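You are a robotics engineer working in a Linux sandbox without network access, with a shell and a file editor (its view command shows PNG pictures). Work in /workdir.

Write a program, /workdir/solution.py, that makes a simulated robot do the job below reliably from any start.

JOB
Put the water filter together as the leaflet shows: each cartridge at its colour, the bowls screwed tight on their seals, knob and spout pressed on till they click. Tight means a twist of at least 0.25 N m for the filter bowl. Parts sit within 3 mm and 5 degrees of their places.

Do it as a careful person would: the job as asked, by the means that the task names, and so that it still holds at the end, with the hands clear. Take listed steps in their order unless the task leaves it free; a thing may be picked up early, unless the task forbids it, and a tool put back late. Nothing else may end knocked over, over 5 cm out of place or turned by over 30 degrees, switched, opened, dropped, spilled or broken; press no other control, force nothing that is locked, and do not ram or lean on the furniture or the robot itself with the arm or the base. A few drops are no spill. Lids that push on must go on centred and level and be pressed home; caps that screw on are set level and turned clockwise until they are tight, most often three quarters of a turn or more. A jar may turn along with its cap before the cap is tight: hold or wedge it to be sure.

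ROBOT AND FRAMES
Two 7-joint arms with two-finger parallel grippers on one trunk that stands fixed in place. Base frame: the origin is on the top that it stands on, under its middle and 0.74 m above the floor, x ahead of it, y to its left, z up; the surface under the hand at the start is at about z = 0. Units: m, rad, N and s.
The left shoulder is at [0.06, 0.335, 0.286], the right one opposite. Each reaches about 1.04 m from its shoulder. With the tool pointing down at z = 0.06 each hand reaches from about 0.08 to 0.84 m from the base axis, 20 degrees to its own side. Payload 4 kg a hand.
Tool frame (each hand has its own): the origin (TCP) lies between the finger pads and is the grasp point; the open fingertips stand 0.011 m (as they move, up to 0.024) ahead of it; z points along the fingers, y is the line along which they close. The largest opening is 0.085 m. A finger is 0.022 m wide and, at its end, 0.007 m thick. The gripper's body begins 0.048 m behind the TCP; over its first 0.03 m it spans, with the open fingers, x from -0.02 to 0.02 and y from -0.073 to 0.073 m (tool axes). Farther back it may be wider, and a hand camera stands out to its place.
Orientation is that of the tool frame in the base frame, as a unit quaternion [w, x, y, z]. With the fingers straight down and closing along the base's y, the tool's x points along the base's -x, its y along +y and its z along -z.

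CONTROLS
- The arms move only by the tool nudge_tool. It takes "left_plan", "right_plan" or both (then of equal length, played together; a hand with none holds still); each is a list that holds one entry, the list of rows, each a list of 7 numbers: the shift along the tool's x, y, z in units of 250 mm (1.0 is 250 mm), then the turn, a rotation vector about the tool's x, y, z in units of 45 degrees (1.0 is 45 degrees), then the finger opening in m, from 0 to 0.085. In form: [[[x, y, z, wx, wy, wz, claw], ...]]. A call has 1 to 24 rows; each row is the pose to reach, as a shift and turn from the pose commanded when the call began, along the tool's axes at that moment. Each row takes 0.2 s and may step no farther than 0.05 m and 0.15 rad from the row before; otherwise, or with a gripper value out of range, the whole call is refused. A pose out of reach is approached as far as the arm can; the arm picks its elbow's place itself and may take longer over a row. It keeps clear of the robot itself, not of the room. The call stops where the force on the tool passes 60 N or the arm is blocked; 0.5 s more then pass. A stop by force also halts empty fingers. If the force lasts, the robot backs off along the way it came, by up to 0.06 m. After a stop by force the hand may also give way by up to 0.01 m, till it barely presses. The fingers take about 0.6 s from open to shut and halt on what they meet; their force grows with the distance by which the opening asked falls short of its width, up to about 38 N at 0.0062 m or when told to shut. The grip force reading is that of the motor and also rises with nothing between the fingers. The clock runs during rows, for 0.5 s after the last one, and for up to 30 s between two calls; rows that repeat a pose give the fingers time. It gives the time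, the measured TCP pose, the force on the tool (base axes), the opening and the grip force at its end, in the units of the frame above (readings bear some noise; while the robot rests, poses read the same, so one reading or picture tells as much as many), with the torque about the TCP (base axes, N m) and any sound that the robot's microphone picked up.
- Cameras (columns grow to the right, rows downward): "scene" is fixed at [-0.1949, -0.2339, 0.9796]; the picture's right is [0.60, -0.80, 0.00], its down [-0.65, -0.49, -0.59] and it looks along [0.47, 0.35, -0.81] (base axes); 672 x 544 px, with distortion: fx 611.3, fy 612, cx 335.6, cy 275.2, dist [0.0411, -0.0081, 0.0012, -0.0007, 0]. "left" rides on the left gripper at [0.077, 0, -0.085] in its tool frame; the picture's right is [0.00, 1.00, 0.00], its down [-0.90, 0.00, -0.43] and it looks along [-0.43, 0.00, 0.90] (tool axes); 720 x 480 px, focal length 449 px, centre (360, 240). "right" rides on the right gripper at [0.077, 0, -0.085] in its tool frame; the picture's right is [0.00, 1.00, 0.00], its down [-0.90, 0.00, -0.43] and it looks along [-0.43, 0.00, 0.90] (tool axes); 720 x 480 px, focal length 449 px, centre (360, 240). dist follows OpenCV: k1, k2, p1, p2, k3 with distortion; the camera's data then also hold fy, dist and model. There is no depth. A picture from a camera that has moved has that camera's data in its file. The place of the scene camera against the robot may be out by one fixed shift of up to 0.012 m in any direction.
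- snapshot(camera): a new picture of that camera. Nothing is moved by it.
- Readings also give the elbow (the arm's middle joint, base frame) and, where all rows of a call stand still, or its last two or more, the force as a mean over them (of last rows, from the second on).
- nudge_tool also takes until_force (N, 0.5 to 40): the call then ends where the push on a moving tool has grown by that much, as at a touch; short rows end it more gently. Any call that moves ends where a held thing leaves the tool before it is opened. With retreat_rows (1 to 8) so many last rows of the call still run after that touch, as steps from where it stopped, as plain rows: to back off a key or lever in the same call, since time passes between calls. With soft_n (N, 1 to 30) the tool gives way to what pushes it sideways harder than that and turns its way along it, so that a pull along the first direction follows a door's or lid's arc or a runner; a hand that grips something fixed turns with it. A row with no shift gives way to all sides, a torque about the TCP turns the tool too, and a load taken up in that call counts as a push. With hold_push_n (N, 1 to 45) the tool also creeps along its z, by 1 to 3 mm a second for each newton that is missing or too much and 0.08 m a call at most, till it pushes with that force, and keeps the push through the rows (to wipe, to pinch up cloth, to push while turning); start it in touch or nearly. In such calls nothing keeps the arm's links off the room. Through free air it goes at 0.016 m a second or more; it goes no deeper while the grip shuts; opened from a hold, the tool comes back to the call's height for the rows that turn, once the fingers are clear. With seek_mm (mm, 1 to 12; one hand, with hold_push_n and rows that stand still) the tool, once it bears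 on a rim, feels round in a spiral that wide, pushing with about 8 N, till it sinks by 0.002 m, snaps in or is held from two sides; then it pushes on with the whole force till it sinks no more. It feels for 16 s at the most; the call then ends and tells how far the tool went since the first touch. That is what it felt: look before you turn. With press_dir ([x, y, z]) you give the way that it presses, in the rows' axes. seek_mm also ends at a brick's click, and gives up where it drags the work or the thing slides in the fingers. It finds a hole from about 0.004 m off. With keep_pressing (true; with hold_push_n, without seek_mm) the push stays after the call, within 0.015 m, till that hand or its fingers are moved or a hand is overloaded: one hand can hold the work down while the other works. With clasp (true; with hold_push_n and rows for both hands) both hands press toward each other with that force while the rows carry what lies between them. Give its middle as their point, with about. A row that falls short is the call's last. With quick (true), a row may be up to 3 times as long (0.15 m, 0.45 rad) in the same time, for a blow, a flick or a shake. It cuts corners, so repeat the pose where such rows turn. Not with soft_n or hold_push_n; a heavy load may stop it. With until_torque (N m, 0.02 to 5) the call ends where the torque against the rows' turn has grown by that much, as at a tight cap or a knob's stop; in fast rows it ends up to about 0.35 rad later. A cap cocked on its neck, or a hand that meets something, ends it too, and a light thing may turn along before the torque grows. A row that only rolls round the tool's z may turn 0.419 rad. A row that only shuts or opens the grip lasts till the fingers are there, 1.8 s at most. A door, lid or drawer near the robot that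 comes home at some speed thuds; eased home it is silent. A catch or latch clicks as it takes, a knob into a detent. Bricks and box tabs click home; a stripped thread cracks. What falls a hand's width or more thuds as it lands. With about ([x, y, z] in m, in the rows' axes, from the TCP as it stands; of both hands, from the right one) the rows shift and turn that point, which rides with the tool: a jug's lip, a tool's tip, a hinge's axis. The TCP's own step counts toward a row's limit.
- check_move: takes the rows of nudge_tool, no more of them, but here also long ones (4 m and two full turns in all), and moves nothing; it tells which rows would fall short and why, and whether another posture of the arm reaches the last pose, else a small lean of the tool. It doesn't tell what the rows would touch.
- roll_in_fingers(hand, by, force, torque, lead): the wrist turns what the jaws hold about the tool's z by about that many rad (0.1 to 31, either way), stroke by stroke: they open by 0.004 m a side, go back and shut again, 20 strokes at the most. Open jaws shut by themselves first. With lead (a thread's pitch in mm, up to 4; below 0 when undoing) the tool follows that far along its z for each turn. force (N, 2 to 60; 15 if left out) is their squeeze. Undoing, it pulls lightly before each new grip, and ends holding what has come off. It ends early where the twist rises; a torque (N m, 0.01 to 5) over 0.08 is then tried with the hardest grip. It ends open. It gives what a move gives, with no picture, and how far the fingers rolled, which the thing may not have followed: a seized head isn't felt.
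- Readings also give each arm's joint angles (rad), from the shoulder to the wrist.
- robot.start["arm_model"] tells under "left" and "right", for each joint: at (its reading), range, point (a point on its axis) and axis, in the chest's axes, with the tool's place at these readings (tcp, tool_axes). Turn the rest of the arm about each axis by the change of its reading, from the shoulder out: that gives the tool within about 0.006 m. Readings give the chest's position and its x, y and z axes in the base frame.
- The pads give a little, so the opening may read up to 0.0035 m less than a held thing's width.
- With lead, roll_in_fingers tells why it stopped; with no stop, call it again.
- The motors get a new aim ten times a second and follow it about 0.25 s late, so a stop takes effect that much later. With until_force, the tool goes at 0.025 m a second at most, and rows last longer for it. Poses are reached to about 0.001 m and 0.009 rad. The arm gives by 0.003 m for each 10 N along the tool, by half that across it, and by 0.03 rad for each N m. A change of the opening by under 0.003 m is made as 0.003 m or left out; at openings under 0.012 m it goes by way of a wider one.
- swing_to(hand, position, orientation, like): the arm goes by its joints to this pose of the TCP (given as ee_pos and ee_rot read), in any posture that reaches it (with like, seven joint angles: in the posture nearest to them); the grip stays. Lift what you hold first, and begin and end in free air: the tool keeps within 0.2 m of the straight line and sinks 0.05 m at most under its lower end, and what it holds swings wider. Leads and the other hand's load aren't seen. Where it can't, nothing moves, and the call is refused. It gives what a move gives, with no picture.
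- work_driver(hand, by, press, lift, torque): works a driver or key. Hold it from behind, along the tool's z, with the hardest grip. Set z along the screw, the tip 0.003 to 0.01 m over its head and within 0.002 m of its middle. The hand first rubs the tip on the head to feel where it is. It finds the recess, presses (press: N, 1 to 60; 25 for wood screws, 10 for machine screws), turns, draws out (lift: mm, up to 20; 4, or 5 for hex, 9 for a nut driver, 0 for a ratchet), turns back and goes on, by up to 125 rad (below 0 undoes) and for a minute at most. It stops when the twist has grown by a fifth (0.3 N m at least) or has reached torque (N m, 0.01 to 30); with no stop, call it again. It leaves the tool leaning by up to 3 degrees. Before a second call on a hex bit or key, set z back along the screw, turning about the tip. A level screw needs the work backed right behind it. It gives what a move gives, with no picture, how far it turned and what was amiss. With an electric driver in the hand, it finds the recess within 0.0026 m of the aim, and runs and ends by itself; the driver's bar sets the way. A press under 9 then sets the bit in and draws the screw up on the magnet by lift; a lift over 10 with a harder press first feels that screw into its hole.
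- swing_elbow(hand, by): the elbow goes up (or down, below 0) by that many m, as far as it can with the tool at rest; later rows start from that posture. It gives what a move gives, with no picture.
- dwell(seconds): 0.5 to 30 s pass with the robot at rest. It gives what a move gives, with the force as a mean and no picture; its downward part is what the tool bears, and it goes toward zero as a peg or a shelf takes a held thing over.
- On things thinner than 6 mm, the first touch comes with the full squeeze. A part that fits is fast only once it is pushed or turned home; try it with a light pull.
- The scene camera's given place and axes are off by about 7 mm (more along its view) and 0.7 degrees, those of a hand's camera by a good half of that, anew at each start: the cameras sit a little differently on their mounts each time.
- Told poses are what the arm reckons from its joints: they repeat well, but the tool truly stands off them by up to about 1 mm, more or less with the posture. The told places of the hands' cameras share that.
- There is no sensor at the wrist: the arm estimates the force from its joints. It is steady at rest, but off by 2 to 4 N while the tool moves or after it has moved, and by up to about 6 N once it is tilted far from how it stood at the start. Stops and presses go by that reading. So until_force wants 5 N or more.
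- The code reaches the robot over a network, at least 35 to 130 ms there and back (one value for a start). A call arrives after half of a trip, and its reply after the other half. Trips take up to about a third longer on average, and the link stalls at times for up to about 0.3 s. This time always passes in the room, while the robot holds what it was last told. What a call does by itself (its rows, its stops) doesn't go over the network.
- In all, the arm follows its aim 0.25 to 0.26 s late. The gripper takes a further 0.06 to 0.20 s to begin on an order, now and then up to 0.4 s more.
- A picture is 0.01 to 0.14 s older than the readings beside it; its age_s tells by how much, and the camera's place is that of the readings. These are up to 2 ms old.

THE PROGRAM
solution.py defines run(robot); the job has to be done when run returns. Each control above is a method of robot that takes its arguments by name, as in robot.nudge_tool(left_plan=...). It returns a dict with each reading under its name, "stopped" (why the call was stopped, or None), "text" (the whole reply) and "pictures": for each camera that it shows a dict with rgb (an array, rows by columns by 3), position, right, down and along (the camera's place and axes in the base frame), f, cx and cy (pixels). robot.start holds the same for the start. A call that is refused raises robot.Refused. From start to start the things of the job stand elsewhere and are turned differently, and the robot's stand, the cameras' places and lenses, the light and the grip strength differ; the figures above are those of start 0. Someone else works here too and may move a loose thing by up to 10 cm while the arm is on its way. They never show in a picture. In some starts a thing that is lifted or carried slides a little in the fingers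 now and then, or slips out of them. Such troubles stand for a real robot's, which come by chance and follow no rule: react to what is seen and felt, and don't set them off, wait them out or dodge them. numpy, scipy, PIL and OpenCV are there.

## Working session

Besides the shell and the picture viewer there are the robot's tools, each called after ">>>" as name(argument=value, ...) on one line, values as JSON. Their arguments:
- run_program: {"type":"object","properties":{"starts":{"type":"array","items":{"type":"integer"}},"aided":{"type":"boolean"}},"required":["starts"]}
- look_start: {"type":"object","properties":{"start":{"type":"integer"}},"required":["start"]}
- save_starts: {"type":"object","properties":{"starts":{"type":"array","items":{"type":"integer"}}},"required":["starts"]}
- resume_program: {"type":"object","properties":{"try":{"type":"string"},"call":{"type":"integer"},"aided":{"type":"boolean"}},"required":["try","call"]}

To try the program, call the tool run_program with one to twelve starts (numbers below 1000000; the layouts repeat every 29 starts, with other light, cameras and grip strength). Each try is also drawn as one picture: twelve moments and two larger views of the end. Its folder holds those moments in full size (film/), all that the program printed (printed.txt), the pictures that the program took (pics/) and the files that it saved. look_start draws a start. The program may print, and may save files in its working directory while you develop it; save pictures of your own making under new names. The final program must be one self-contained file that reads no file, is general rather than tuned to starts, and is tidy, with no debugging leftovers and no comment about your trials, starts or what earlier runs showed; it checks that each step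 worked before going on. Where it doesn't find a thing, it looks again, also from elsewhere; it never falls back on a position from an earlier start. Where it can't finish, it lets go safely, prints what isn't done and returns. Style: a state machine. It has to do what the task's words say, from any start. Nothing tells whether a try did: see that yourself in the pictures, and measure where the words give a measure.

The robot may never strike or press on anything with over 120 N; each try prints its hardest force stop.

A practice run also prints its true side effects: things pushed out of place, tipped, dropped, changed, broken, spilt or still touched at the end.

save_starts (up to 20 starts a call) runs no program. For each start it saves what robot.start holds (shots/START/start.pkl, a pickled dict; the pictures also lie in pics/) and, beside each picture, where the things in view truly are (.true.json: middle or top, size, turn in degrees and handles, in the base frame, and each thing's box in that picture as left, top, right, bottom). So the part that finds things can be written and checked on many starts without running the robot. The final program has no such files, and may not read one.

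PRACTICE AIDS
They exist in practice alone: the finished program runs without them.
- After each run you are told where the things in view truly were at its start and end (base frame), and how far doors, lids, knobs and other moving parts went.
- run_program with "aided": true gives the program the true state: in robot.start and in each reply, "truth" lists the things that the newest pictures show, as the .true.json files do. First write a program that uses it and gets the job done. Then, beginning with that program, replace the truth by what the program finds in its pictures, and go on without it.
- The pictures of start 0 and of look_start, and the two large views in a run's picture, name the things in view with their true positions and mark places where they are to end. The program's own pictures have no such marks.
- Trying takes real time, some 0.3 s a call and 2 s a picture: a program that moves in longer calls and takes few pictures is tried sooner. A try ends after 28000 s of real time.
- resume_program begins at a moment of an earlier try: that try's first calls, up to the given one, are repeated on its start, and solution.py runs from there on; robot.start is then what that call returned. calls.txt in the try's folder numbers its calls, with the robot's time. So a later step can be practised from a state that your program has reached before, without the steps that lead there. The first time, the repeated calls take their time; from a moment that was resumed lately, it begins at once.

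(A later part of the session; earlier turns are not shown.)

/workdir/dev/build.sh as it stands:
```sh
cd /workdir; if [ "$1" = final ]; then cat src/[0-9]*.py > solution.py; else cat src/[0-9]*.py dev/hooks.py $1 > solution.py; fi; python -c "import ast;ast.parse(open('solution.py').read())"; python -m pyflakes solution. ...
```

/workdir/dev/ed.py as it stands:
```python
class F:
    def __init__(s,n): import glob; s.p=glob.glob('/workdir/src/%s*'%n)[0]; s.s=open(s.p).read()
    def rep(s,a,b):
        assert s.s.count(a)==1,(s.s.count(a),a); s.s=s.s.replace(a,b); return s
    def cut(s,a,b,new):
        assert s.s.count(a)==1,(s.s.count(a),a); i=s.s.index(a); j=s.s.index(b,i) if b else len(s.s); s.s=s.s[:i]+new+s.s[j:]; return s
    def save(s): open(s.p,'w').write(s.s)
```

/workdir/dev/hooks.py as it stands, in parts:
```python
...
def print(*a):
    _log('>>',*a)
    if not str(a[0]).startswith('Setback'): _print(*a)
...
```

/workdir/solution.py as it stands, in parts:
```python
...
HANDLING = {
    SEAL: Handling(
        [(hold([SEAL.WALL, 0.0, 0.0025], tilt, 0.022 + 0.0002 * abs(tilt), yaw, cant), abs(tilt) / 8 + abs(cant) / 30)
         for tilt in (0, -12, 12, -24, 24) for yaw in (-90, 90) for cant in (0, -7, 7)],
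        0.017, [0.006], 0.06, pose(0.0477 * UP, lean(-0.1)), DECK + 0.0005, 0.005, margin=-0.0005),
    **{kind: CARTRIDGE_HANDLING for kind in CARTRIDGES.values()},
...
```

```bash
cd /workdir; sed -n 380,720p src/60_job.py
```

```text
                frames = np.array([kind.set_on(frame, spot + 0.004 * UP) for frame in frames])
                yield from itertools.islice(moves(self.arms, kind, part.frame, frames, 0.05, solids), 3)

        for self.move in itertools.chain(itertools.islice(self.onto_head(part.frame), 12), by_the_way()):
            if self.has_way(self.move, solids):
                return self.pick
        if kind is SEAL or kind is SPOUT and slant(part.frame) < 1.0:
            raise Setback(f"no hand can bring the {kind.name} to its place")
        return self.drag

    def drag(self):
        """A part that lies too tightly for any hold is drawn into the open under the shut fingertips."""
        part, solids = self.step.part, self.scene.solids(self.step.part)
        for shift, arm in itertools.product(self.scene.ways_out(part)[:12], self.handiest(part.middle)):
            paths, costs = dragging(part.kind, part.frame, shift)
            costs += arm.strain(paths, solids, 0.0)[0]
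            path = paths[np.argmin(costs)]
            if np.isfinite(costs.min()) and arm.has_way(arm.tool, path[0], self.scene.solids()):
                break
        else:
            raise Setback(f"no hand can get at the {part.kind.name}")
        arm.opening = 0.0
        self.go(arm, path[0])
        if 0.002 < arm.feel(raised(path[1], -0.012)) < 0.024:
            depth = 0.003 + 0.001 * self.rig.whim
            arm.play(raised(path[1:-1], arm.tool[2, 3] - path[1, 2, 3] - depth), 0.005)
            part.frame = shifted(part.frame, shift)
        arm.slide(raised(arm.tool, 0.05), 0.015)
        return self.choose

    def has_way(self, move, solids):
        """Whether the hand would get to the part, and on with it."""
        arm, kind = move.arm, self.step.kind
        grasp, opening = move.source @ move.grasp, arm.opening
        arm.opening = HANDLING[kind].opening
        able = arm.has_way(arm.tool, backed(grasp, APPROACH[-1]), solids + kind.solids(move.source))
        arm.load = held_balls(kind, move.grasp)
        able = able and arm.has_way(raised(grasp, move.lift), raised(move.target @ move.grasp, move.drop), solids)
        arm.opening, arm.load = opening, NO_LOAD
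        return able

    def holds(self, arm):
        return np.abs(arm.width - HANDLING[self.step.kind].widths).min() < 0.0035

    def grips(self, arm):
        """Shuts the fingers; returns whether they have met the part."""
        arm.grip(HANDLING[self.step.kind].widths[0] - 0.009)
        return self.holds(arm)

    def pick(self):
        move, kind = self.move, self.step.kind
        arm, handling = move.arm, HANDLING[kind]
        frame = self.approach(arm, move.source, move.grasp, handling.opening, 0.003 * (kind is SEAL))
        if not self.grips(arm):
            raise Setback(f"the fingers closed to {arm.width:.3f} m, which is not the {kind.name}")
        move.grasp = centred(inverse(frame) @ arm.tool, move.grasp)
        arm.load = held_balls(kind, move.grasp)
        lifted, self.step.clicks = raised(arm.tool, move.lift), self.rig.clicks
        if kind is SPOUT and self.scene.in_holder(frame):
            self.draw_out(arm, drawing(frame, 0.03) @ move.grasp)
        arm.arrive(arm.slide(lifted, 0.015), lifted)
        return self.bring

    def draw_out(self, arm, path):
        """Takes the spout out of its holder, and sees that the board stays behind."""
        arm.settle(path[0])
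        arm.arrive(arm.play(path, 0.004), path[-1])
        if hangs(arm.snapshot(), self.scene.board, 0.03):
            arm.play(path[::-1], 0.004)
            self.let_go(arm)
            raise Setback("the board came up with the spout")

    def bring(self):
        move, kind, arm = self.move, self.step.kind, self.move.arm
        if self.on_head(move.target):
            move.target = self.heads[arm] @ inverse(self.scene.head) @ move.target
        self.go(arm, raised(move.target @ move.grasp, move.drop), self.step.part)
        if not self.holds(arm):
            arm.load = NO_LOAD
            raise Slip(f"the {kind.name} is no longer in the fingers")
        return self.lower

    def on_head(self, frame):
        return norm((origin(frame) - carry(self.scene.head, self.step.place))[:2]) < 0.01

    def side_view(self, arm, frame):
        """The other hand's picture of what a hand holds, in the holder's measure of the room; None if there is none."""
        with contextlib.suppress(Setback):
            view = self.look([arm.other], carry(frame, 0.04 * UP), 0.27, 0.85)
            view.move(self.heads[arm] @ inverse(self.heads[arm.other]))
            return view
        return None

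    def measure_hold(self, arm, picked, from_aside):
        """The hand's pose in the held part's frame, as the pictures show it."""
        kind, held, views = self.step.kind, arm.tool @ inverse(picked), [arm.snapshot()]
        if from_aside and (view := self.side_view(arm, held)):
            views.append(view)
        seen = inverse(fit_in_hand(views, arm.tool, kind, held, self.move.source @ picked)) @ arm.tool
        return seen if kind is SEAL else centred(seen, picked)

    def sink(self, arm, goal):
        """Lowers the held part until it bears on something; returns whether that is at the goal's height."""
        kind, height = self.step.kind, arm.feel(raised(goal, -0.012)) - 0.012
        if height > HANDLING[kind].slack and kind in (KNOB, SPOUT) and self.on_head(self.move.target):
            arm.push(10, seek_mm=4)
            height = arm.tool[2, 3] - goal[2, 3]
        return -0.008 < height < HANDLING[kind].slack

    def lower(self):
        """Measures how the part sits in the fingers, lowers it until it rests, and lets go."""
        move, part, kind, arm = self.move, self.step.part, self.step.kind, self.move.arm
        picked = move.grasp
        for number, aside in enumerate((0.0, 0.0, 0.0025, -0.0025)):
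            move.grasp = self.measure_hold(arm, picked, kind is SPOUT or number)
            goal = move.target @ move.grasp
            goal = shifted(goal, aside * unit(np.cross(axis(goal, 1), UP)))
            hover = raised(goal, move.drop + 0.01 - HOVER)
            if arm.hand_gap(np.stack([hover, goal]), self.scene.solids(part), load=NO_LOAD).min() < -0.006:
                raise Setback(f"the {kind.name} has slid too far in the fingers")
            arm.settle(hover)
            if self.sink(arm, goal):
                break
            arm.settle(raised(goal, move.drop))
        else:
            raise Setback(f"the {kind.name} does not go down into its place")
        part.frame, part.seated = move.target, self.on_head(move.target)
        if kind is SPOUT and part.seated:
            ready = apart(move.target, self.spot(arm) @ GOOSENECK)[1] < 0.05 and move.grasp[2, 3] > 0.11
            part.seated = ready and self.press(arm)
        self.let_go(arm)
        if kind is SEAL and self.grips(arm):
            return self.shed
        return self.check if part.seated else self.choose

    def shed(self):
        """A seal can cling to the inner finger. It is then levered off against the table, more steeply each time."""
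        arm, part, grasp = self.move.arm, self.step.part, self.move.grasp
        part.seated = False
        for tip in (0.12, 0.2, 0.3, 0.4):
            arm.load, held = held_balls(SEAL, grasp), arm.tool @ inverse(grasp)
            goal = self.over_table(arm, pose(origin(held), spin(heading(axis(held, 0))) @ lean(-tip)))
            if goal is None:
                raise Setback("the seal clings to a finger")
            arm.settle(raised(goal, 0.003))
            arm.load = NO_LOAD
            arm.grip(HANDLING[SEAL].opening)
            arm.feel(raised(goal, -0.006 - 2 * SEAL.radius * tip))
            self.let_go(arm)
            if not self.grips(arm):
                break
        self.scene.lose(part, origin(goal @ inverse(grasp)))
        return self.choose

    def over_table(self, arm, held):
        """Brings the held part, tilted as in that frame, over a bare place; returns the tool's pose down there."""
        part, kind, solids = self.step.part, self.step.kind, self.scene.solids(self.step.part)
        spots = self.scene.free_spots(part, origin(held), 8)
        for frame, spot in itertools.product(pose(axes=spin([0.0, 1.2, -1.2])) @ held, spots):
            goal = kind.set_on(frame, spot) @ self.move.grasp
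            roomy = arm.hand_gap(goal, solids[1:], HANDLING[kind].opening) > 0.008
            if roomy and arm.travel(raised(goal, 0.035), solids):
                return goal
        return None

    def let_go(self, arm):
        arm.load = NO_LOAD
        arm.grip(HANDLING[self.step.kind].opening + 0.005 * (self.step.kind is SEAL))
        arm.slide(backed(arm.tool, APPROACH[-1]), 0.02)

    # ------------------------------------------------------------ states that make a part fast

    def check(self):
        """Sees that the part sits at its place; one that doesn't is loose again, or lost."""
        step, part, kind = self.step, self.step.part, self.step.kind
        if kind is BOWL:
            return self.screw
        home, views = self.scene.head @ pose(step.place + HANDLING[kind].home * UP) @ GOOSENECK, []
        clutter = self.scene.clutter(part, on_head=True)
        for tilt in (0.3, 0.55):
            arms, distance = self.handiest(origin(home)), 0.21 + kind.length / 2
            views.append(self.look(arms, carry(home, kind.middle), distance, tilt, views))
            home = self.spot(views[-1].arm, HANDLING[kind].home) @ GOOSENECK
            if sits(views[-1], kind, home, clutter):
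                part.frame, step.done = home, kind is not KNOB
                return self.snap_on if kind is KNOB else self.choose
        frame, share = max((refit(views, kind, raised(home, rise), 0.007, clutter) for rise in (0.0, 0.01, 0.02)),
                           key=lambda item: item[1])
        self.scene.lose(part, origin(home))
        part.frame = frame if share > 0.5 else None
        raise Setback(f"the {step.name} does not sit right")

    def over_place(self, height, opening):
        """Brings a hand upright over the step's place, to that height of its TCP; returns the arm and its pose."""
        solids, options = self.scene.solids(), []
        for arm in self.arms:
            tools = self.spot(arm, height) @ SPINS @ pose(axes=DOWNWARD)
            strain, postures = arm.strain(raised(tools[:, None], np.array([0.0, -0.01, 0.03])),
                                          self.scene.solids(self.step.part), opening)
            way = np.abs(postures - arm.joints).sum(axis=1)
            cost = strain + 0.15 * way + 0.2 * np.abs(postures[:, 6]) + 0.6 * arm.parked
            options += [(cost[i], arm, tools[i]) for i in np.flatnonzero(np.isfinite(cost))]
        for _, arm, tool in sorted(options, key=lambda option: option[0])[:8]:
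            self.park(arm.other)
            arm.opening = opening
            if arm.travel(raised(tool, 0.03), solids):
                return arm, tool
        raise Setback(f"no hand gets upright over the {self.step.name}")

    def top_at(self, arm, tool, expected):
        """Feels with the shut fingertips for the top of what is at the step's place."""
        level = self.spot(arm)[2, 3] + fingertip(0.0)
        arm.settle(raised(tool, level + expected + 0.016 - tool[2, 3]))
        arm.grip(0.0)
        arm.feel(raised(tool, level + expected - 0.008 - tool[2, 3]))
        return arm.tool[2, 3] - level

    def screw(self):
        """Turns the bowl down from above until it is tight, and feels that it has gone all the way."""
        step, handling = self.step, HANDLING[BOWL]
        arm, tool = self.over_place(handling.seat[2, 3] + 0.089, handling.opening + 0.006)
        there = arm.feel(tool) < 0.004 and self.grips(arm)
        arm.grip(handling.opening + 0.006)
        if not there:
            self.withdraw(arm, 0.2)
            return self.look_for_bowl
        tight = False
        for _ in range(4):
            reply = arm.command("roll_in_fingers", hand=arm.name, by=12, force=20, torque=TIGHT, lead=3)
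            if tight := "twist" in str(reply["stopped"]):
                break
        arm.opening = handling.opening
        arm.slide(raised(arm.tool, 0.045))
        home = handling.home + BOWL.length
        top = self.top_at(arm, pose(origin(tool), spin(heading(-axis(arm.tool, 0))) @ DOWNWARD), home)
        arm.slide(raised(arm.tool, 0.03))
        if not tight or abs(top - home) > 0.0022:
            print(f"The {step.name} is not tight; its top stands {top - home:.4f} m high.")
            return self.unscrew
        step.part.frame, step.done = self.spot(arm, handling.home), True
        return self.choose

    def look_for_bowl(self):
        """The fingers have missed the bowl; pictures tell whether it stands on its neck at all."""
        part, views = self.step.part, []
        for tilt in (0.3, 0.55):
            views.append(self.look(self.handiest(part.middle), part.middle, 0.26, tilt, views))
        merit, frame = appraise(views, BOWL, part.frame, leaflet_solids(self.scene.leaflet))
        if merit < LIKELY or not self.on_head(frame):
            self.scene.lose(part)
            raise Setback("the bowl is not on its neck")
        raise Setback("the fingers have missed the bowl")

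    def unscrew(self):
        """Undoes a bowl that has not gone home, and sets it level on its thread again."""
        handling = HANDLING[BOWL]
        arm, tool = self.over_place(handling.seat[2, 3] + 0.083, handling.opening + 0.006)
        arm.feel(tool)
        arm.command("roll_in_fingers", hand=arm.name, by=-26, force=30, lead=-3)
        self.grips(arm)
        level = pose([*origin(tool)[:2], arm.tool[2, 3]], spin(heading(-axis(arm.tool, 0))) @ DOWNWARD)
        arm.slide(raised(level, 0.006), 0.004)
        arm.feel(raised(level, -0.012))
        self.let_go(arm)
        return self.choose

    def press(self, arm):
        """Pushes straight down, harder and harder; returns whether the part has clicked home."""
        for force in (12, 18, 24, 30, 37, 45, 45):
            if self.rig.clicks == self.step.clicks:
                arm.push(force)
        if self.rig.clicks == self.step.clicks:
            arm.slide(raised(arm.tool, -0.017), 0.002)
        return self.rig.clicks > self.step.clicks

    def snap_on(self):
        home = HANDLING[KNOB].home + KNOB.length
        arm, tool = self.over_place(home + fingertip(0.0) + 0.012, 0.0)
        if abs(self.top_at(arm, tool, home) - home) > 0.004:
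            self.scene.lose(self.step.part)
            raise Setback("the knob is not on its stem")
        self.step.done = self.press(arm)
        arm.slide(raised(arm.tool, 0.04))
        return self.choose

    # ------------------------------------------------------------ states that end something

    def recover(self):
        """Puts down what is held, gets the hands up, and goes on from what is known."""
        for arm in self.arms:
            if len(arm.load):
                self.put_down(arm)
            elif not arm.parked and self.step:
                arm.grip(max(arm.opening, HANDLING[self.step.kind].opening))
            self.withdraw(arm, 0.2)
        return self.choose if self.steps else self.survey if self.scene.leaflet is None else self.take_stock

    def put_down(self, arm):
        """Sets the held part on a bare place of the table, as it hangs in the hand."""
        part, kind = self.step.part, self.step.kind
        if not part.seated:
            if (goal := self.over_table(arm, arm.tool @ inverse(self.move.grasp))) is not None:
                arm.feel(raised(goal, -0.015))
            self.scene.lose(part, carry(arm.tool @ inverse(self.move.grasp), kind.middle) * [1, 1, 0])
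        self.let_go(arm)

    def finish(self):
        """Gets the hands clear and tells what is left."""
        for arm in self.arms:
            try:
                if len(arm.load):
                    self.put_down(arm)
                self.withdraw(arm, 0.2)
                self.park(arm)
            except Setback as setback:
                print(f"The {arm.name} hand stays where it is: {setback}.")
        undone = [step.name for step in self.steps if not step.done] if self.steps else ["the whole assembly"]
        undone += [f"finding the {part.kind.name}" for part in self.scene.lost() if self.steps]
        print("Not done: " + ", ".join(undone) + "." if undone else "The water filter is put together.")


def run(robot):
    Job(robot).run()
```

```bash
cd /workdir/dev && python - <<'E'
from ed import F
F('20').rep("""              (0.0, 0.018, -0.069, 0.021), (0.0, 0.04, -0.095, 0.024), (0.052, 0.022, -0.17, 0.03)]
""","""              (0.0, 0.018, -0.069, 0.021), (0.0, 0.04, -0.095, 0.024), (-0.044, 0.012, -0.089, 0.011),
              (0.052, 0.022, -0.17, 0.03)]
""").save()
E
cd /workdir; sh dev/build.sh final && python dev/lint.py; cp solution.py dev/final_101.py; diff dev/final_097.py solution.py; grep -n "hand_balls" solution.py; python -c "
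import importlib.util,sys
s=importlib.util.spec_from_file_location('s','solution.py');m=importlib.util.module_from_spec(s);s.loader.exec_module(m)
print(len(m.HANDLING[m.SPOUT].holds))
s=importlib.util.spec_from_file_location('s','dev/final_097.py');m=importlib.util.module_from_spec(s);s.loader.exec_module(m)
print(len(m.HANDLING[m.SPOUT].holds))
"
```

```text
lines 2550 longest 120
212c212,213
<               (0.0, 0.018, -0.069, 0.021), (0.0, 0.04, -0.095, 0.024), (0.052, 0.022, -0.17, 0.03)]
---
>               (0.0, 0.018, -0.069, 0.021), (0.0, 0.04, -0.095, 0.024), (-0.044, 0.012, -0.089, 0.011),
>               (0.052, 0.022, -0.17, 0.03)]
1266c1267
<     """Whether a view shows the part at its place on the head."""
---
>     """Whether a view shows the part at its place on the head. A seal's far side is hidden by its neck."""
1268,1274c1269,1273
<         askew, share = refit([view], kind, raised(home, 0.01), 0.007, solids)
<         if share > 0.5 and apart(askew, home)[0] > 0.008:
<             return False
<         frame, share = refit([view], kind, home, 0.003, solids)
<     else:
<         stages = [(kind.details, None, reach) for reach in (0.003, 0.002, 0.001)]
<         frame, share = fit([view], stages, home, [0.002, 0.002, 0.0003, 0.02, 0.02, 0.1 * (kind is SPOUT)], solids)
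---
>         neck = post(home, np.zeros(3), 0.0222, 0.0155)
>         frame, share = refit([view], kind, home, 0.003, solids + [neck], resting=True)
>         return share > 0.68 and apart(frame, home)[0] < 0.0038
>     stages = [(kind.details, None, reach) for reach in (0.003, 0.002, 0.001)]
>     frame, share = fit([view], stages, home, [0.002, 0.002, 0.0003, 0.02, 0.02, 0.1 * (kind is SPOUT)], solids)
2087c2086
<         """Takes up the first step that is not done, with the nearest loose part of its kind."""
---
>         """Takes up the first step that is not done, with the part that is at its place, or else a near one."""
2100,2102c2099,2104
<         place = carry(self.scene.head, step.place)
<         step.part = min((part for part in self.scene.parts if part.kind is step.kind and not part.seated),
<                         key=lambda part: norm(part.middle - place) + 0.3 * part.troubles - 0.7 * (part is step.part))
---
> 
>         def cost(part):
>             way = norm((part.middle - carry(self.scene.head, step.place))[:2])
>             return -1.0 if way < 0.03 else way + 0.3 * part.troubles - 0.7 * (part is step.part)
> 
>         step.part = min((part for part in self.scene.parts if part.kind is step.kind and not part.seated), key=cost)
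206:def hand_balls(opening):
455:        balls = np.vstack([hand_balls(self.opening if opening is None else opening),
1669:    holds, balls = [], hand_balls(0.028)
290
290
```

```bash
cd /workdir/dev && python - <<'E'
from ed import F
F('20').rep('''"""Balls (x, y, z, radius) that fill the hand and the wrist; those of the fingertips come first."""''','''"""Balls (x, y, z, radius) that fill the fingers, the hand with its camera, and the wrist."""''').save()
E
cd /workdir; sh dev/build.sh final && python dev/lint.py; cp solution.py dev/final_101.py; cat src/10_geometry.py src/30_views.py
```

```text
lines 2550 longest 120
# ---------------------------------------------------------------- geometry
# Poses are 4 x 4 matrices. Every helper takes stacks of its arguments too.

UP = np.array([0.0, 0.0, 1.0])
DOWNWARD = np.diag([-1.0, 1.0, -1.0])
HANDS = ("left", "right")


class Setback(Exception):
    """A step did not work as planned; the job looks again and goes on."""


class Refusal(Setback):
    """The robot has not taken a command."""


class Slip(Setback):
    """The held part has left the hand."""


def ramp(value, low, high):
    return np.clip((value - low) / (high - low), 0.0, 1.0)


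def norm(v):
    return np.linalg.norm(v, axis=-1)


def unit(v):
    v = np.asarray(v, float)
    return v / np.maximum(norm(v), 1e-12)[..., None]


def wrap(angle):
    return (angle + np.pi) % (2 * np.pi) - np.pi


def turn(vector):
    vector = np.asarray(vector, float)
    flat = Rotation.from_rotvec(vector.reshape(-1, 3)).as_matrix()
    return flat.reshape(vector.shape[:-1] + (3, 3))


def turn_vector(matrix):
    flat = Rotation.from_matrix(matrix.reshape(-1, 3, 3)).as_rotvec()
    return flat.reshape(matrix.shape[:-2] + (3,))


def spin(angle):
    return turn(np.multiply.outer(angle, UP))


def lean(angle):
    return turn(np.multiply.outer(angle, [0.0, 1.0, 0.0]))


def least_turn(a, b):
    """The smallest rotation vector that takes direction a to direction b."""
    cross = np.cross(a, b)
    angle = np.arctan2(norm(cross), np.sum(a * b, axis=-1))
    return unit(cross + [0.0, 1e-11, 0.0]) * angle[..., None]


def pose(position=(0.0, 0.0, 0.0), axes=np.eye(3)):
    position, axes = np.asarray(position, float), np.asarray(axes, float)
    shape = np.broadcast_shapes(position.shape[:-1], axes.shape[:-2])
    out = np.zeros(shape + (4, 4))
    out[..., :3, :3], out[..., :3, 3], out[..., 3, 3] = axes, position, 1.0
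    return out


def along(position, direction):
    """A pose whose z axis points in the direction."""
    return pose(position, turn(least_turn(UP, unit(direction))))


def origin(frame):
    return frame[..., :3, 3]


def axis(frame, index=2):
    return frame[..., :3, index]


def heading(vector):
    return np.arctan2(vector[..., 1], vector[..., 0])


def slant(frame):
    """The angle between a frame's z axis and straight up."""
    return np.arccos(np.clip(frame[..., 2, 2], -1.0, 1.0))


def shifted(frame, shift):
    return pose(origin(frame) + shift, frame[..., :3, :3])


def raised(frame, height):
    return shifted(frame, np.multiply.outer(height, UP))


def carry(frame, points):
    """Points given in a frame, in the frame's parent."""
    points = np.asarray(points, float)
    if points.ndim == 1:
        return frame[..., :3, :3] @ points + origin(frame)
    return points @ np.swapaxes(frame[..., :3, :3], -1, -2) + origin(frame)[..., None, :]


def inverse(frame):
    return np.linalg.inv(frame)


def between(a, b, share):
    """Poses on the straight way from a to b."""
    share = np.asarray(share, float)[..., None]
    twist = turn_vector(np.swapaxes(a[..., :3, :3], -1, -2) @ b[..., :3, :3])
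    return pose(origin(a) + share * (origin(b) - origin(a)), a[..., :3, :3] @ turn(share * twist))


def apart(a, b):
    """The distance and the angle between two poses."""
    relative = inverse(a) @ b
    return norm(origin(relative)), norm(turn_vector(relative[..., :3, :3]))


class Rod:
    """A solid cylinder."""

    def __init__(self, a, b, radius):
        a, b = np.asarray(a, float), np.asarray(b, float)
        self.middle, self.axis, self.half, self.radius = (a + b) / 2, unit(b - a), norm(b - a) / 2, radius
        self.bound = math.hypot(self.half, radius)

    def distance(self, points):
        offset = points - self.middle
        height = offset @ self.axis
        side = np.sqrt(np.maximum(np.einsum("...i,...i", offset, offset) - height ** 2, 0.0)) - self.radius
        end = np.abs(height) - self.half
        return np.hypot(np.maximum(side, 0.0), np.maximum(end, 0.0)) + np.minimum(np.maximum(side, end), 0.0)

    def corners(self):
        ring = self.radius * axis(spin(np.arange(16) * np.pi / 8), 0)
        return carry(along(self.middle, self.axis), np.vstack([ring - self.half * UP, ring + self.half * UP]))


class Block:
    """A solid box between two corners given in a frame."""

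    def __init__(self, frame, low, high):
        low, high = np.asarray(low, float), np.asarray(high, float)
        self.middle, self.axes, self.half = carry(frame, (low + high) / 2), frame[:3, :3], (high - low) / 2
        self.bound = norm(self.half)

    def distance(self, points):
        over = np.abs((points - self.middle) @ self.axes) - self.half
        return norm(np.maximum(over, 0.0)) + np.minimum(over.max(axis=-1), 0.0)

    def corners(self):
        return self.middle + (np.array(list(itertools.product((-1, 1), repeat=3))) * self.half) @ self.axes.T


def clearance(centres, radii, solids, care=0.06):
    """The least gap between sets of balls (..., n, 3) and the solids, counted up to care."""
    flat = centres.reshape(-1, 3)
    sizes = np.broadcast_to(radii, centres.shape[:-1]).ravel()
    gap = np.full(len(flat), care)
    square = np.einsum("ij,ij->i", flat, flat)
    for solid in solids:
        reach = solid.bound + care + sizes
        near = np.flatnonzero(square - 2 * flat @ solid.middle + solid.middle @ solid.middle < reach * reach)
        gap[near] = np.minimum(gap[near], solid.distance(flat[near]) - sizes[near])
    return gap.reshape(centres.shape[:-1]).min(axis=-1, initial=care)


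# ---------------------------------------------------------------- pictures

def sample(image, pixels):
    """The picture's values at any stack of pixels; zero outside."""
    flat = np.clip(pixels.reshape(-1, 2), -9.0, 9999.0).astype(np.float32)
    grid = np.resize(flat, (len(flat) // 512 + 1, 512, 2))
    values = cv2.remap(image, grid, None, cv2.INTER_LINEAR)
    return values.reshape((-1,) + image.shape[2:])[:len(flat)].reshape(pixels.shape[:-1] + image.shape[2:])


def finger_hulls(opening):
    """Corner points, in the tool's frame, of the fingers and the links that carry them."""
    tip, half = fingertip(opening), opening / 2
    pad = [(0.0115, half + out, tip - back) for out in (-0.001, 0.0085) for back in (-0.001, 0.04)]
    heel = [(0.0135, half + out, tip - back)
            for out, back in ((0.0, 0.036), (0.009, 0.012), (0.024, 0.04), (0.0, 0.05))]
    link = [(0.02, half + 0.026, tip - 0.036), (0.02, half - 0.004, tip - 0.036), (0.02, 0.005, -0.062),
            (0.02, 0.075, -0.055)]
    return [np.array([(a * x, b * y, z) for x, y, z in hull for a in (-1, 1)])
            for hull in (pad, heel, link) for b in (-1, 1)]


def colour_layers(rgb):
    """Brightness against the table's wood, and for each colour how far each pixel has it (0 to 1)."""
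    red, green, blue = np.moveaxis(np.log(rgb), 2, 0)
    tints = np.dstack([red - blue, red + blue - 2 * green, (red + green + blue) / 3])
    wooden = (tints[::4, ::4, 0] > 0.38) & (np.abs(tints[::4, ::4, 1]) < 0.2)
    wood = np.median(tints[::4, ::4][wooden], axis=0) if wooden.sum() > 200 else np.float32([0.57, 0.0, 4.6])
    neutral = float(np.clip(wood[0] - 0.4, 0.1, 0.3))
    cold = (wood[0] - tints[..., 0]) / (wood[0] - neutral)
    purple, light = tints[..., 1] - wood[1], tints[..., 2] - wood[2]
    pigment = (1 - cold) * np.exp(light)
    layers = {"red": ramp(purple, 0.15, 0.45) * ramp(-cold, 0.0, 0.3),
              "green": ramp(-purple, 0.2, 0.6) * ramp(green - red, -0.05, 0.1)}
    layers["blue"] = ramp(blue - red + neutral, 0.22, 0.45) * (1 - layers["green"])
    plain = 1 - np.max(list(layers.values()), axis=0)
    layers["grey"] = plain * ramp(cold, 0.2, 0.55) * ramp(pigment, 0.6, 0.35)
    layers["pale"] = layers["grey"] * ramp(light, -0.3, 0.1)
    layers["pine"] = plain * ramp(-purple, 0.03, 0.07) * ramp(light, -0.1, 0.15) * ramp(cold, 0.7, 0.4)
    layers["bright"] = ramp(light, -1.2, 1.2)
    glint = cv2.morphologyEx(blue, cv2.MORPH_TOPHAT, cv2.getStructuringElement(cv2.MORPH_ELLIPSE, (15, 15)))
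    layers["streak"] = ramp(glint, 0.15, 0.5) * ramp(layers["grey"], 0.0, 0.4)
    return light, layers


class View:
    """One picture of a hand's camera."""

    def __init__(self, picture, arm):
        axes = Rotation.from_matrix(np.array([picture[key] for key in ("right", "down", "along")]).T).as_matrix()
        self.told, self.arm, self.tool, self.opening = pose(picture["position"], axes), arm, arm.tool, arm.width
        self.focal, self.centre = picture["f"], np.array([picture["cx"], picture["cy"]]) - 0.5
        self.robot = MAST + [arm.chain.pedestal()] + arm.other.chain.solids(arm.other.joints)
        self.rgb = cv2.GaussianBlur(picture["rgb"].astype(np.float32), (0, 0), 0.7)
        self.light, self.layers = colour_layers(cv2.GaussianBlur(self.rgb, (0, 0), 0.7) + 6)

    @property
    def camera(self):
        return self.told @ self.arm.lens

    def move(self, change):
        """Takes the view over into another measure of the room."""
        self.told, self.tool = change @ self.told, change @ self.tool

    def pixels(self, seen):
        """The pixels of points given in the camera's frame."""
        return seen[..., :2] / np.maximum(seen[..., 2:], 0.005) * self.focal + self.centre

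    def project(self, points):
        return self.pixels(carry(inverse(self.camera), points))

    def at_height(self, pixels, height):
        """The points at that height that the pixels show."""
        rays = np.column_stack([(pixels - self.centre) / self.focal, np.ones(len(pixels))]) @ self.camera[:3, :3].T
        return origin(self.camera) + rays * (height - self.camera[2, 3]) / np.minimum(rays[:, 2:], -0.05)

    def clear(self, solids=()):
        """One where neither the robot nor any of the solids is in the picture, else zero."""
        mask = np.ones(self.light.shape, np.float32)
        hulls = [carry(self.tool, hull) for hull in finger_hulls(self.opening)]
        for hull in hulls + [solid.corners() for solid in self.robot + list(solids)]:
            seen = carry(inverse(self.camera), hull)
            front, behind = seen[seen[:, 2] > 0.01], seen[seen[:, 2] <= 0.01]
            shares = (front[:, None, 2:] - 0.01) / (front[:, None, 2:] - behind[:, 2:])
            seen = np.vstack([front, (front[:, None] + shares * (behind - front[:, None])).reshape(-1, 3)])
            if len(seen):
                cv2.fillConvexPoly(mask, cv2.convexHull(np.clip(self.pixels(seen), -3e4, 3e4).astype(np.int32)), 0.0)
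        return cv2.erode(mask, np.ones((7, 7), np.uint8), borderValue=0.0)

    def shows(self, points, margin):
        """Which of the points are in the picture with that much around them."""
        room = cv2.distanceTransform(self.clear().astype(np.uint8), cv2.DIST_L2, 3)
        return sample(room, self.project(points)) * norm(points - origin(self.camera)) > margin * self.focal
```

```bash
cd /workdir; cat src/45_finding.py
```

```text
# ---------------------------------------------------------------- finding things

FLAT_PLAY = [0.01, 0.01, 0.0005, 0.0, 0.0, 0.05]


def pooled(views, layer, outlines, frames, gap, solids=()):
    """The contrast of outlines over all views, and how many whole outlines' worth of them is in sight."""
    match, shown = np.sum([contrast(view, view.clear(solids), layer, outlines, frames, gap) for view in views], axis=0)
    return match / np.maximum(shown, 1e-6), shown


def find_head(views):
    """The head is a white body with a green neck; its other circles tell which way round it lies."""
    found = []
    for view in views:
        green = (view.layers["green"] * view.clear() > 0.5).astype(np.uint8)
        _, _, stats, centres = cv2.connectedComponentsWithStats(green)
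        spots = view.at_height(centres[1:][stats[1:, cv2.CC_STAT_AREA] > 100], 0.042) * [1, 1, 0]
        if not len(spots):
            continue
        necks = pose(spots[:, None, None], spin(np.arange(90)[:, None] * np.pi / 45))
        frames = (necks @ pose(-np.array(NECKS))).reshape(-1, 4, 4)
        match = contrast(view, view.clear(), "pale", HEAD_BODY, frames, 0.014)[0]
        for frame in frames[np.argsort(-match)[:8]][np.sort(-match)[:8] < -0.5]:
            frame, share = fit([view], HEAD_STAGES, frame, FLAT_PLAY)
            found.append((share * contrast(view, view.clear(), "pale", HEAD_BODY, frame[None], 0.014)[0][0], frame))
    merit, head = max(found, key=lambda item: item[0], default=(0.0, None))
    return head if merit > 0.5 else None


def neck_colours(views, head):
    """The neck that shows each cartridge's colour, or None where the pictures don't tell."""
    green, light = np.zeros((2, len(NECKS)))
    ring = 0.009 * axis(spin(np.arange(8) * np.pi / 4), 0) + 0.042 * UP
    for view in views:
        pixels = view.project(carry(head, np.array(NECKS)[:, None] + ring))
        if sample(view.clear(), pixels).min() > 0.99:
            green += sample(view.layers["green"], pixels).mean(axis=1)
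            light += sample(view.light, pixels).mean(axis=1)
    if green.max() < 0.3:
        return None
    black, white = sorted(set(range(len(NECKS))) - {green.argmax()}, key=lambda i: light[i])
    return {"white": NECKS[white], "green": NECKS[green.argmax()], "black": NECKS[black]}


def find_leaflet(views, head):
    """The leaflet stands behind the head and faces it."""
    x, y, yaw = np.meshgrid(np.arange(-0.16, 0.25, 0.015), np.arange(0.14, 0.36, 0.012), np.arange(-0.5, 0.51, 0.06))
    frames = head @ pose(np.column_stack([x.ravel(), y.ravel(), 0 * x.ravel()]), spin(yaw.ravel()))
    match, shown = pooled(views, "grey", LEAFLET_EDGES, frames, 0.012, head_solids(head)[:1])
    best = np.argmax(match * shown / (shown + 0.3))
    stages = [(LEAFLET_EDGES, "grey", reach) for reach in (0.02, 0.01)]
    return fit(views, stages, frames[best], FLAT_PLAY)[0] if match[best] > 0.5 and shown[best] > 0.3 else None


def fit_board(views, board, solids=(), reach=0.004):
    stages = [(BOARD_EDGES, None, close) for close in (0.016, 0.008, 0.004, 0.002, 0.0015) if close <= reach]
    return fit(views, stages, board, [reach, reach / 2, 0.0, 0.0, 0.0, 5 * reach], solids)


def hangs(view, board, height):
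    """Whether a view shows the board lifted by that much at its holder, and not flat."""
    lifted = board @ pose(BOARD_END, lean(-height / norm(HOLDER - BOARD_END))) @ pose(-BOARD_END)
    return fit_board([view], lifted)[1] > max(fit_board([view], board)[1] + 0.15, 0.55)


def plank_poses(views, solids):
    """Rough poses of the board, wherever the views show wood that is lighter than the table's."""
    woods = [cv2.blur(view.layers["pine"] * view.clear(solids), (41, 41))[::4, ::4] > 0.35 for view in views]
    spots = np.vstack([view.at_height(4 * np.argwhere(wood)[:, ::-1], BOARD_TOP) for view, wood in zip(views, woods)])
    spots = np.unique(np.round(spots / 0.008), axis=0) * [0.008, 0.008, 0.0]
    middles = pose(spots[::len(spots) // 800 + 1, None], spin(np.arange(60) * np.pi / 60))
    return middles.reshape(-1, 4, 4) @ pose(-BOARD_MIDDLE)


def find_board(views, solids, before=None):
    """The seals on its bosses tell which way round the board lies; later on, it lies much as it did before."""
    def merits(frames):
        match, shown = pooled(views, "pine", BOARD_PLANK, frames, 0.007, solids)
        return match * shown / (shown + 0.3)

    planks = plank_poses(views, solids)
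    if not len(planks) or (merit := merits(planks)).max() < 0.38:
        return None
    if before is not None and merit.max() < merits(before[None])[0] + 0.05:
        return before
    stages = [(BOARD_PLANK, "pine", reach) for reach in (0.008, 0.004)]
    plank = fit(views, stages, planks[merit.argmax()], FLAT_PLAY, solids)[0]
    ways = np.stack([plank, plank @ pose(2 * BOARD_MIDDLE, spin(np.pi))])
    if before is None:
        rows = ways[:, None] @ pose(np.array(BOSSES) + SHOULDER * UP)
        votes = np.array([pooled(views, "red", SEAL.outline, row, 0.003, solids)[0].mean() for row in rows])
    else:
        votes = axis(ways, 0) @ axis(before, 0)
    return fit_board(views, ways[votes.argmax()], solids)[0] if np.ptp(votes) > 0.25 else None


def guesses(view, kind, floors, solids):
    """Rough poses in which a part would explain what the view shows, the likeliest first."""
    clear = view.clear(solids)
    scale = view.focal / view.camera[2, 3]
    mask = (view.layers[kind.layer] > 0.5).astype(np.uint8)
    wide = cv2.distanceTransform(mask, cv2.DIST_L2, 3) > 0.05 * scale
    mask[(cv2.distanceTransform(1 - wide.astype(np.uint8), cv2.DIST_L2, 3) < 0.055 * scale) | (clear == 0)] = 0
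    nearness = cv2.distanceTransform(1 - mask, cv2.DIST_L2, 3) / scale
    step = max(round(kind.gap * scale), 2)
    seeds = step * np.argwhere(nearness[::step, ::step] < (kind.radius if kind is SEAL else 0.002))[:, ::-1]
    covered = np.where(clear > 0, ramp(nearness, 0.004, 0.0), 0.6).astype(np.float32)
    frames = []
    for rest in (raised(rest, floor) for floor in floors for rest in kind.rests):
        shifts = view.at_height(seeds, carry(rest, kind.middle)[2]) * [1, 1, 0]
        cover = sample(covered, view.project(carry(rest, kind.core) + shifts[:, None])).mean(axis=1)
        frames.append(shifted(rest, shifts[cover > 0.55]))
    frames = np.concatenate(frames)
    frames = frames[::len(frames) // 12000 + 1]
    if len(frames):
        match, shown = contrast(view, clear, kind.layer, kind.rough, frames, 1.25 * kind.gap)
        merit = match / np.maximum(shown, 0.7)
        while merit.max() > 0.3:
            best = frames[merit.argmax()]
            near = norm(carry(frames, kind.middle) - carry(best, kind.middle)) < max(kind.radius, 0.025)
            merit[near & (np.abs(slant(frames) - slant(best)) < 1.0)] = 0.0
            yield best


def creep(seeds, points, merit, count):
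    """Random poses that bring one of the points onto a seed creep toward the best merit in ever smaller steps."""
    if not len(seeds):
        return np.zeros((0, 4, 4))
    chance = np.random.default_rng(0)
    frames = pose(chance.choice(seeds, count), turn(2 * chance.normal(size=(count, 3))))
    frames = frames @ pose(-chance.choice(points, count))
    for width in np.geomspace(0.014, 0.002, 12):
        frames = frames[np.argsort(-merit(frames, width))[:round(50 * count * width ** 2)]]
        steps = 0.6 * width * np.linspace(0.0, 1.0, 40)[:, None] * chance.normal(size=(len(frames), 40, 6))
        tries = frames[:, None] @ pose(steps[..., :3], turn(steps[..., 3:] * [20, 20, 40]))
        frames = tries[np.arange(len(tries)), merit(tries, width).argmax(axis=1)]
    return frames


def propped(views, kind, props):
    """Rough poses of a cartridge or a bowl that leans on the props, from as much of it as shows against the table."""
    core = kind.core - kind.middle
    rings = np.linspace(-1.0, 1.0, 6)[:, None, None] * kind.middle + kind.radius * axis(SPINS[::3], 0)
    signs = [(2 * view.layers[kind.layer] - 1) * view.clear(props) for view in views]

    def merit(frames, width):
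        flat, match = frames.reshape(-1, 4, 4), 0.0
        for view, sign in zip(views, signs):
            _, pixels, normals, lengths = trace(view, kind.rough, flat @ pose(-kind.middle))
            step = normals * ((0.002 + width) * view.focal / norm(origin(flat) - origin(view.camera)))[:, None, None]
            edge = np.minimum(sample(sign, pixels - step), -sample(sign, pixels + step))
            match += np.sum(lengths * edge, axis=1) / (lengths.sum(axis=1) + 1e-9) / len(views)
        gaps = [clearance(carry(flat, half), -0.003, [TABLE] + props) for half in rings.reshape(2, -1, 3)]
        return (match - 0.3 * ramp(np.abs(gaps), 0.005, 0.005 + 3 * width).sum(axis=0)).reshape(frames.shape[:-2])

    seeds = np.concatenate([view.at_height(6 * np.argwhere(cv2.erode(sign, np.ones((13, 13)))[::6, ::6] > 0)[:, ::-1],
                                           height) for view, sign in zip(views, signs)
                            for height in np.arange(0.015, 0.09, 0.01)])
    shown = np.min([sample(sign, view.project(seeds)) for view, sign in zip(views, signs)], axis=0) >= 0
    near = np.abs(clearance(seeds[:, None], 0.0, props, care=0.1) - 0.045) < 0.04
    frames = creep(seeds[shown & near], core, merit, 20000)
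    return list(frames[merit(frames, 0.002) > 0.12] @ pose(-kind.middle))


def tumbled(views, solids, bearers):
    """Rough poses of a spout that leans on the bearers, from its streak in all the views."""
    line, reach = SPOUT.outline[0].middles - SPOUT.middle, 0.03
    streaks = [(view.layers["streak"] * view.clear(solids) > 0.5).astype(np.uint8) for view in views]
    maps = [ramp(cv2.distanceTransform(1 - streak, cv2.DIST_L2, 3), reach * view.focal / view.camera[2, 3], 0.0)
            for view, streak in zip(views, streaks)]

    def misses(points):
        return reach * (1 - np.array([sample(near, view.project(points)) for view, near in zip(views, maps)]))

    def merit(frames, width):
        points = carry(frames, line)
        unborne = ramp(np.abs(clearance(points, 0.004, bearers)), 0.003, 0.003 + 3 * width)
        return np.exp(-misses(points) / width).mean(axis=(0, -1)) - 0.2 * unborne - ramp(slant(frames), 2.0, 2.5)

    pixels = 3 * np.argwhere(streaks[0][::3, ::3])[:, ::-1]
    seeds = np.concatenate([views[0].at_height(pixels, height) for height in np.arange(0.004, 0.16, 0.004)])
    return list(creep(seeds[misses(seeds).max(axis=0) < 0.001], line, merit, 60000) @ pose(-SPOUT.middle))


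def fit_about(views, stages, frame, pivot, play, solids=()):
    """Fits a part whose play is given along and about the axes of another frame, the pivot."""
    to_part = inverse(pivot) @ frame

    def placed(outline):
        def seen(eyes):
            points, outward, stretch = outline(carry(inverse(to_part), eyes))
            return carry(to_part, points), outward @ to_part[:3, :3].T, stretch @ to_part[:3, :3].T
        return seen

    stages = [([placed(outline) for outline in outlines], layer, reach) for outlines, layer, reach in stages]
    pivot, share = fit(views, stages, pivot, play, solids)
    return pivot @ to_part, share


def refit(views, kind, frame, reach, solids=(), resting=False):
    """Fits a part near a pose. One that is resting can only shift and turn on what bears it."""
    play = [reach, reach, 0.0, 0.0, 0.0, 0.2] if resting else [reach] * 3 + [20 * reach] * 3
    return fit_about(views, kind.stages(reach), frame, pose(carry(frame, kind.middle)), play, solids)


def offset_from(view, kind, frame, solids):
    """How far sideways of a frame a close view shows the resting part; None if it isn't thereabouts."""
    middle, play = carry(frame, kind.middle), [0.004, 0.004, 0.001, 0.0, 0.0, 0.2]
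    seen, share = fit_about([view], kind.stages(0.004), frame, pose(middle), play, solids)
    near = share > 0.3 and norm((origin(seen) - origin(frame))[:2]) < 0.005
    return (carry(seen, kind.middle) - middle) * [1, 1, 0] if near else None


def sits(view, kind, home, solids):
    """Whether a view shows the part at its place on the head. A seal's far side is hidden by its neck."""
    if kind is SEAL:
        neck = post(home, np.zeros(3), 0.0222, 0.0155)
        frame, share = refit([view], kind, home, 0.003, solids + [neck], resting=True)
        return share > 0.68 and apart(frame, home)[0] < 0.0038
    stages = [(kind.details, None, reach) for reach in (0.003, 0.002, 0.001)]
    frame, share = fit([view], stages, home, [0.002, 0.002, 0.0003, 0.02, 0.02, 0.1 * (kind is SPOUT)], solids)
    distance, angle = apart(frame, home)
    return share > 0.5 and distance < 0.0045 and (angle if kind is SPOUT else slant(frame)) < 0.1


def fit_in_hand(views, tool, kind, frame, taken):
    """Where a held part truly is. Since the hand took it, at the pose taken, it may have slid down and swung."""
    play = [0.003, 0.002, 0.003, 0.2, 0.15, 0.1] if kind is SEAL else [0.003, 0.0004, 0.003, 0.008, 0.06, 0.008]
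    was_up = tool[:3, :3] @ taken[2, :3]
    ups = unit([UP, UP + was_up, was_up]) if was_up[2] < 0.9 else [UP]
    tries = [(tool, 0.0015, 0.0)]
    for (slide, up), swing in itertools.product([(0, UP), *itertools.product((1, 2, 3), ups)], range(-2, 3)):
        pivot = shifted(tool, -0.008 * slide * up) @ pose(axes=lean(0.12 * swing))
        tries.append((pivot, 0.007, 0.05 + 0.03 * (slide + abs(swing))))
    best, merit = frame, 0.35
    for pivot, reach, doubt in tries:
        held, share = fit_about(views, kind.stages(reach), pivot @ inverse(tool) @ frame, pivot, play)
        if share - doubt > merit:
            best, merit = held, share - doubt
    return best


def in_sight(view, kind, frame, solids):
    return contrast(view, view.clear(solids), kind.layer, kind.outline, frame[None], kind.gap)[1][0]


def likeness(views, kind, frame, solids):
    """How much of a part's outline at that pose has its colour inside and not outside, from 0 to 1."""
    match, shown = np.hstack([contrast(view, view.clear(solids), kind.layer, kind.outline, frame[None], kind.gap)
                              for view in views])
    return float(match.sum() / max(shown.sum(), 1e-6) * min(shown.max() / 0.75, 1.0))


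def right_shade(views, kind, frame, solids):
    """One if a white or black cartridge looks as it should, nil if not, and between if no view tells.

    Light and shade make their sides much alike, but only the black one is darker than its own collars.
    """
    if kind not in (CARTRIDGES["white"], CARTRIDGES["black"]):
        return 1.0
    around = axis(spin(np.arange(16) * np.pi / 8), 0)
    heights = np.array([0.025, 0.04, 0.052, 0.064, 0.079, 0.002, 0.005, 0.008, 0.096, 0.099, 0.102])
    points, sides, collars = carry(frame, heights[:, None, None] * UP + kind.radius * around), [], []
    for view in views:
        pixels = view.project(points)
        facing = np.sum(around @ frame[:3, :3].T * unit(origin(view.camera) - points), axis=-1) > 0.25
        light, shown = sample(view.light, pixels), facing & (sample(view.clear(solids), pixels) > 0.99)
        if shown[:5].sum() > 3 and shown[5:].any():
            sides.append(np.median(light[:5][shown[:5]]))
            collars.append(max(np.median(ring[seen]) for ring, seen in zip(light[5:], shown[5:]) if seen.any()))
    if not sides:
        return 0.65
    ringed = np.mean(collars) - np.mean(sides) > 0.55
    return float(ringed if kind is CARTRIDGES["black"] else not ringed and np.mean(sides) > -0.5)


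def turned_over(kind, frame):
    return frame @ pose(kind.length * UP, np.diag([1.0, -1.0, -1.0]))


def hollowness(views, frame):
    """Above nil if the end of a knob at that frame shows a dark hole, below if it is plain, nil if it is hidden."""
    around, votes = KNOB.radius * axis(spin(np.arange(16) * np.pi / 8), 0), []
    for view in views:
        inner, outer = (view.project(carry(frame, share * around)) for share in (0.12, 0.75))
        if sample(view.clear(), outer).min() > 0.99 and axis(frame) @ unit(origin(frame) - origin(view.camera)) > 0.25:
            votes.append(np.median(sample(view.light, outer)) - np.median(sample(view.light, inner)) - 0.2)
    return float(np.clip(np.mean(votes), -0.2, 0.2)) if votes else 0.0


def leans(kind, frame):
    return kind in CYLINDERS and abs(math.sin(2 * slant(frame))) > 0.3


def appraise_leaning(views, kind, frame, solids):
    """What a part leans on lies behind it: its edges are sought there too, its colour only against the table."""
    hiding = [solid for solid in solids if clearance(carry(frame, kind.core), kind.radius, [solid]) > 0.025]
    views = [view for view in views if in_sight(view, kind, frame, hiding) > 0.3]
    if not views:
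        return 0.0, frame
    for reach in (0.014, 0.005):
        frame, share = refit(views, kind, frame, reach, hiding)
    match, shown = pooled(views, kind.layer, kind.outline, frame[None], kind.gap, solids)
    merit = (0.6 * share + 0.4 * match[0] * min(shown[0] / 0.5, 1.0)) * (1.0 if len(views) > 1 else 0.65)
    return merit * right_shade(views, kind, frame, hiding), frame


def appraise(views, kind, frame, solids, resting=True):
    """Fits a part near a pose; returns how well edges and colour bear it out, from 0 to 1, and its frame.

    A colourless part stands out only against the table.
    """
    if leans(kind, frame):
        return appraise_leaning(views, kind, frame, solids)
    views = [view for view in views if in_sight(view, kind, frame, solids) > 0.3]
    if not views:
        return 0.0, frame
    frame, merit = refit(views, kind, frame, 0.007, solids, resting and kind is not SEAL)
    if kind.layer not in ("grey", "streak") or kind.lowest(frame) < BOARD_TOP:
        merit += (likeness(views, kind, frame, solids) - merit) * (0.45 if kind in (BOWL, SPOUT) else 0.6)
    if kind is KNOB:
        merit += 0.25 * (hollowness(views, frame) - hollowness(views, turned_over(kind, frame)))
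    return merit * right_shade(views, kind, frame, solids), frame


def same_pose(kind, a, b):
    if kind is SPOUT:
        return norm(carry(a, kind.core) - carry(b, kind.core)).max() < 0.008
    return norm(carry(a, kind.middle) - carry(b, kind.middle)) < 0.004 and abs(axis(a) @ axis(b)) > 0.98


def candidates(views, kind, starts, solids):
    """The appraisals of a part at rough poses, either way round where its ends differ, the best first."""
    found, tried = [], []
    for start in starts:
        if not any(same_pose(kind, start, other) for other in tried):
            ends = [start, turned_over(kind, start)] if kind in (BOWL, KNOB) else [start]
            found += [appraise(views, kind, end, solids) for end in ends]
            tried += [start, found[-1][1]]
    return sorted(found, key=lambda item: -item[0])


def or_leaning(views, kind, merit, frame, solids):
    """An appraisal of a part that rests flat, unless the views fit much better with one that leans on something."""
    if sum(in_sight(view, kind, frame, solids) > 0.3 for view in views) < 2:
        return merit, frame
    leaning = appraise(views, kind, frame, solids, resting=False)
    askew = kind is SPOUT and slant(frame) > 0.3 and carry(frame, kind.middle)[2] > 0.01
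    return leaning if leaning[0] > merit + 0.12 * (not askew) else (merit, frame)


def rough_poses(views, kind, solids, floor=0.0):
    floors = (floor, SHOULDER, DECK) if kind is SEAL else (floor,)
    return [guess for view in views for guess in itertools.islice(guesses(view, kind, floors, solids), 8)]


def measure(views, kind, frame, solids):
    """The merit and the pose of a part near a frame, and whether the views leave no doubt which way round it is."""
    near = [guess for guess in rough_poses(views, kind, solids)
            if norm(carry(guess, kind.middle) - carry(frame, kind.middle)) < 0.02 + kind.length / 4]
    found = candidates(views, kind, [frame] + near, solids)
    merit, frame = found[0]
    rivals = [rival for rival, other in found if axis(other) @ axis(frame) < 0.8]
    sure = kind not in (BOWL, KNOB) or all(rival < merit - 0.04 for rival in rivals)
    return (*or_leaning(views, kind, merit, frame, solids), sure)
```

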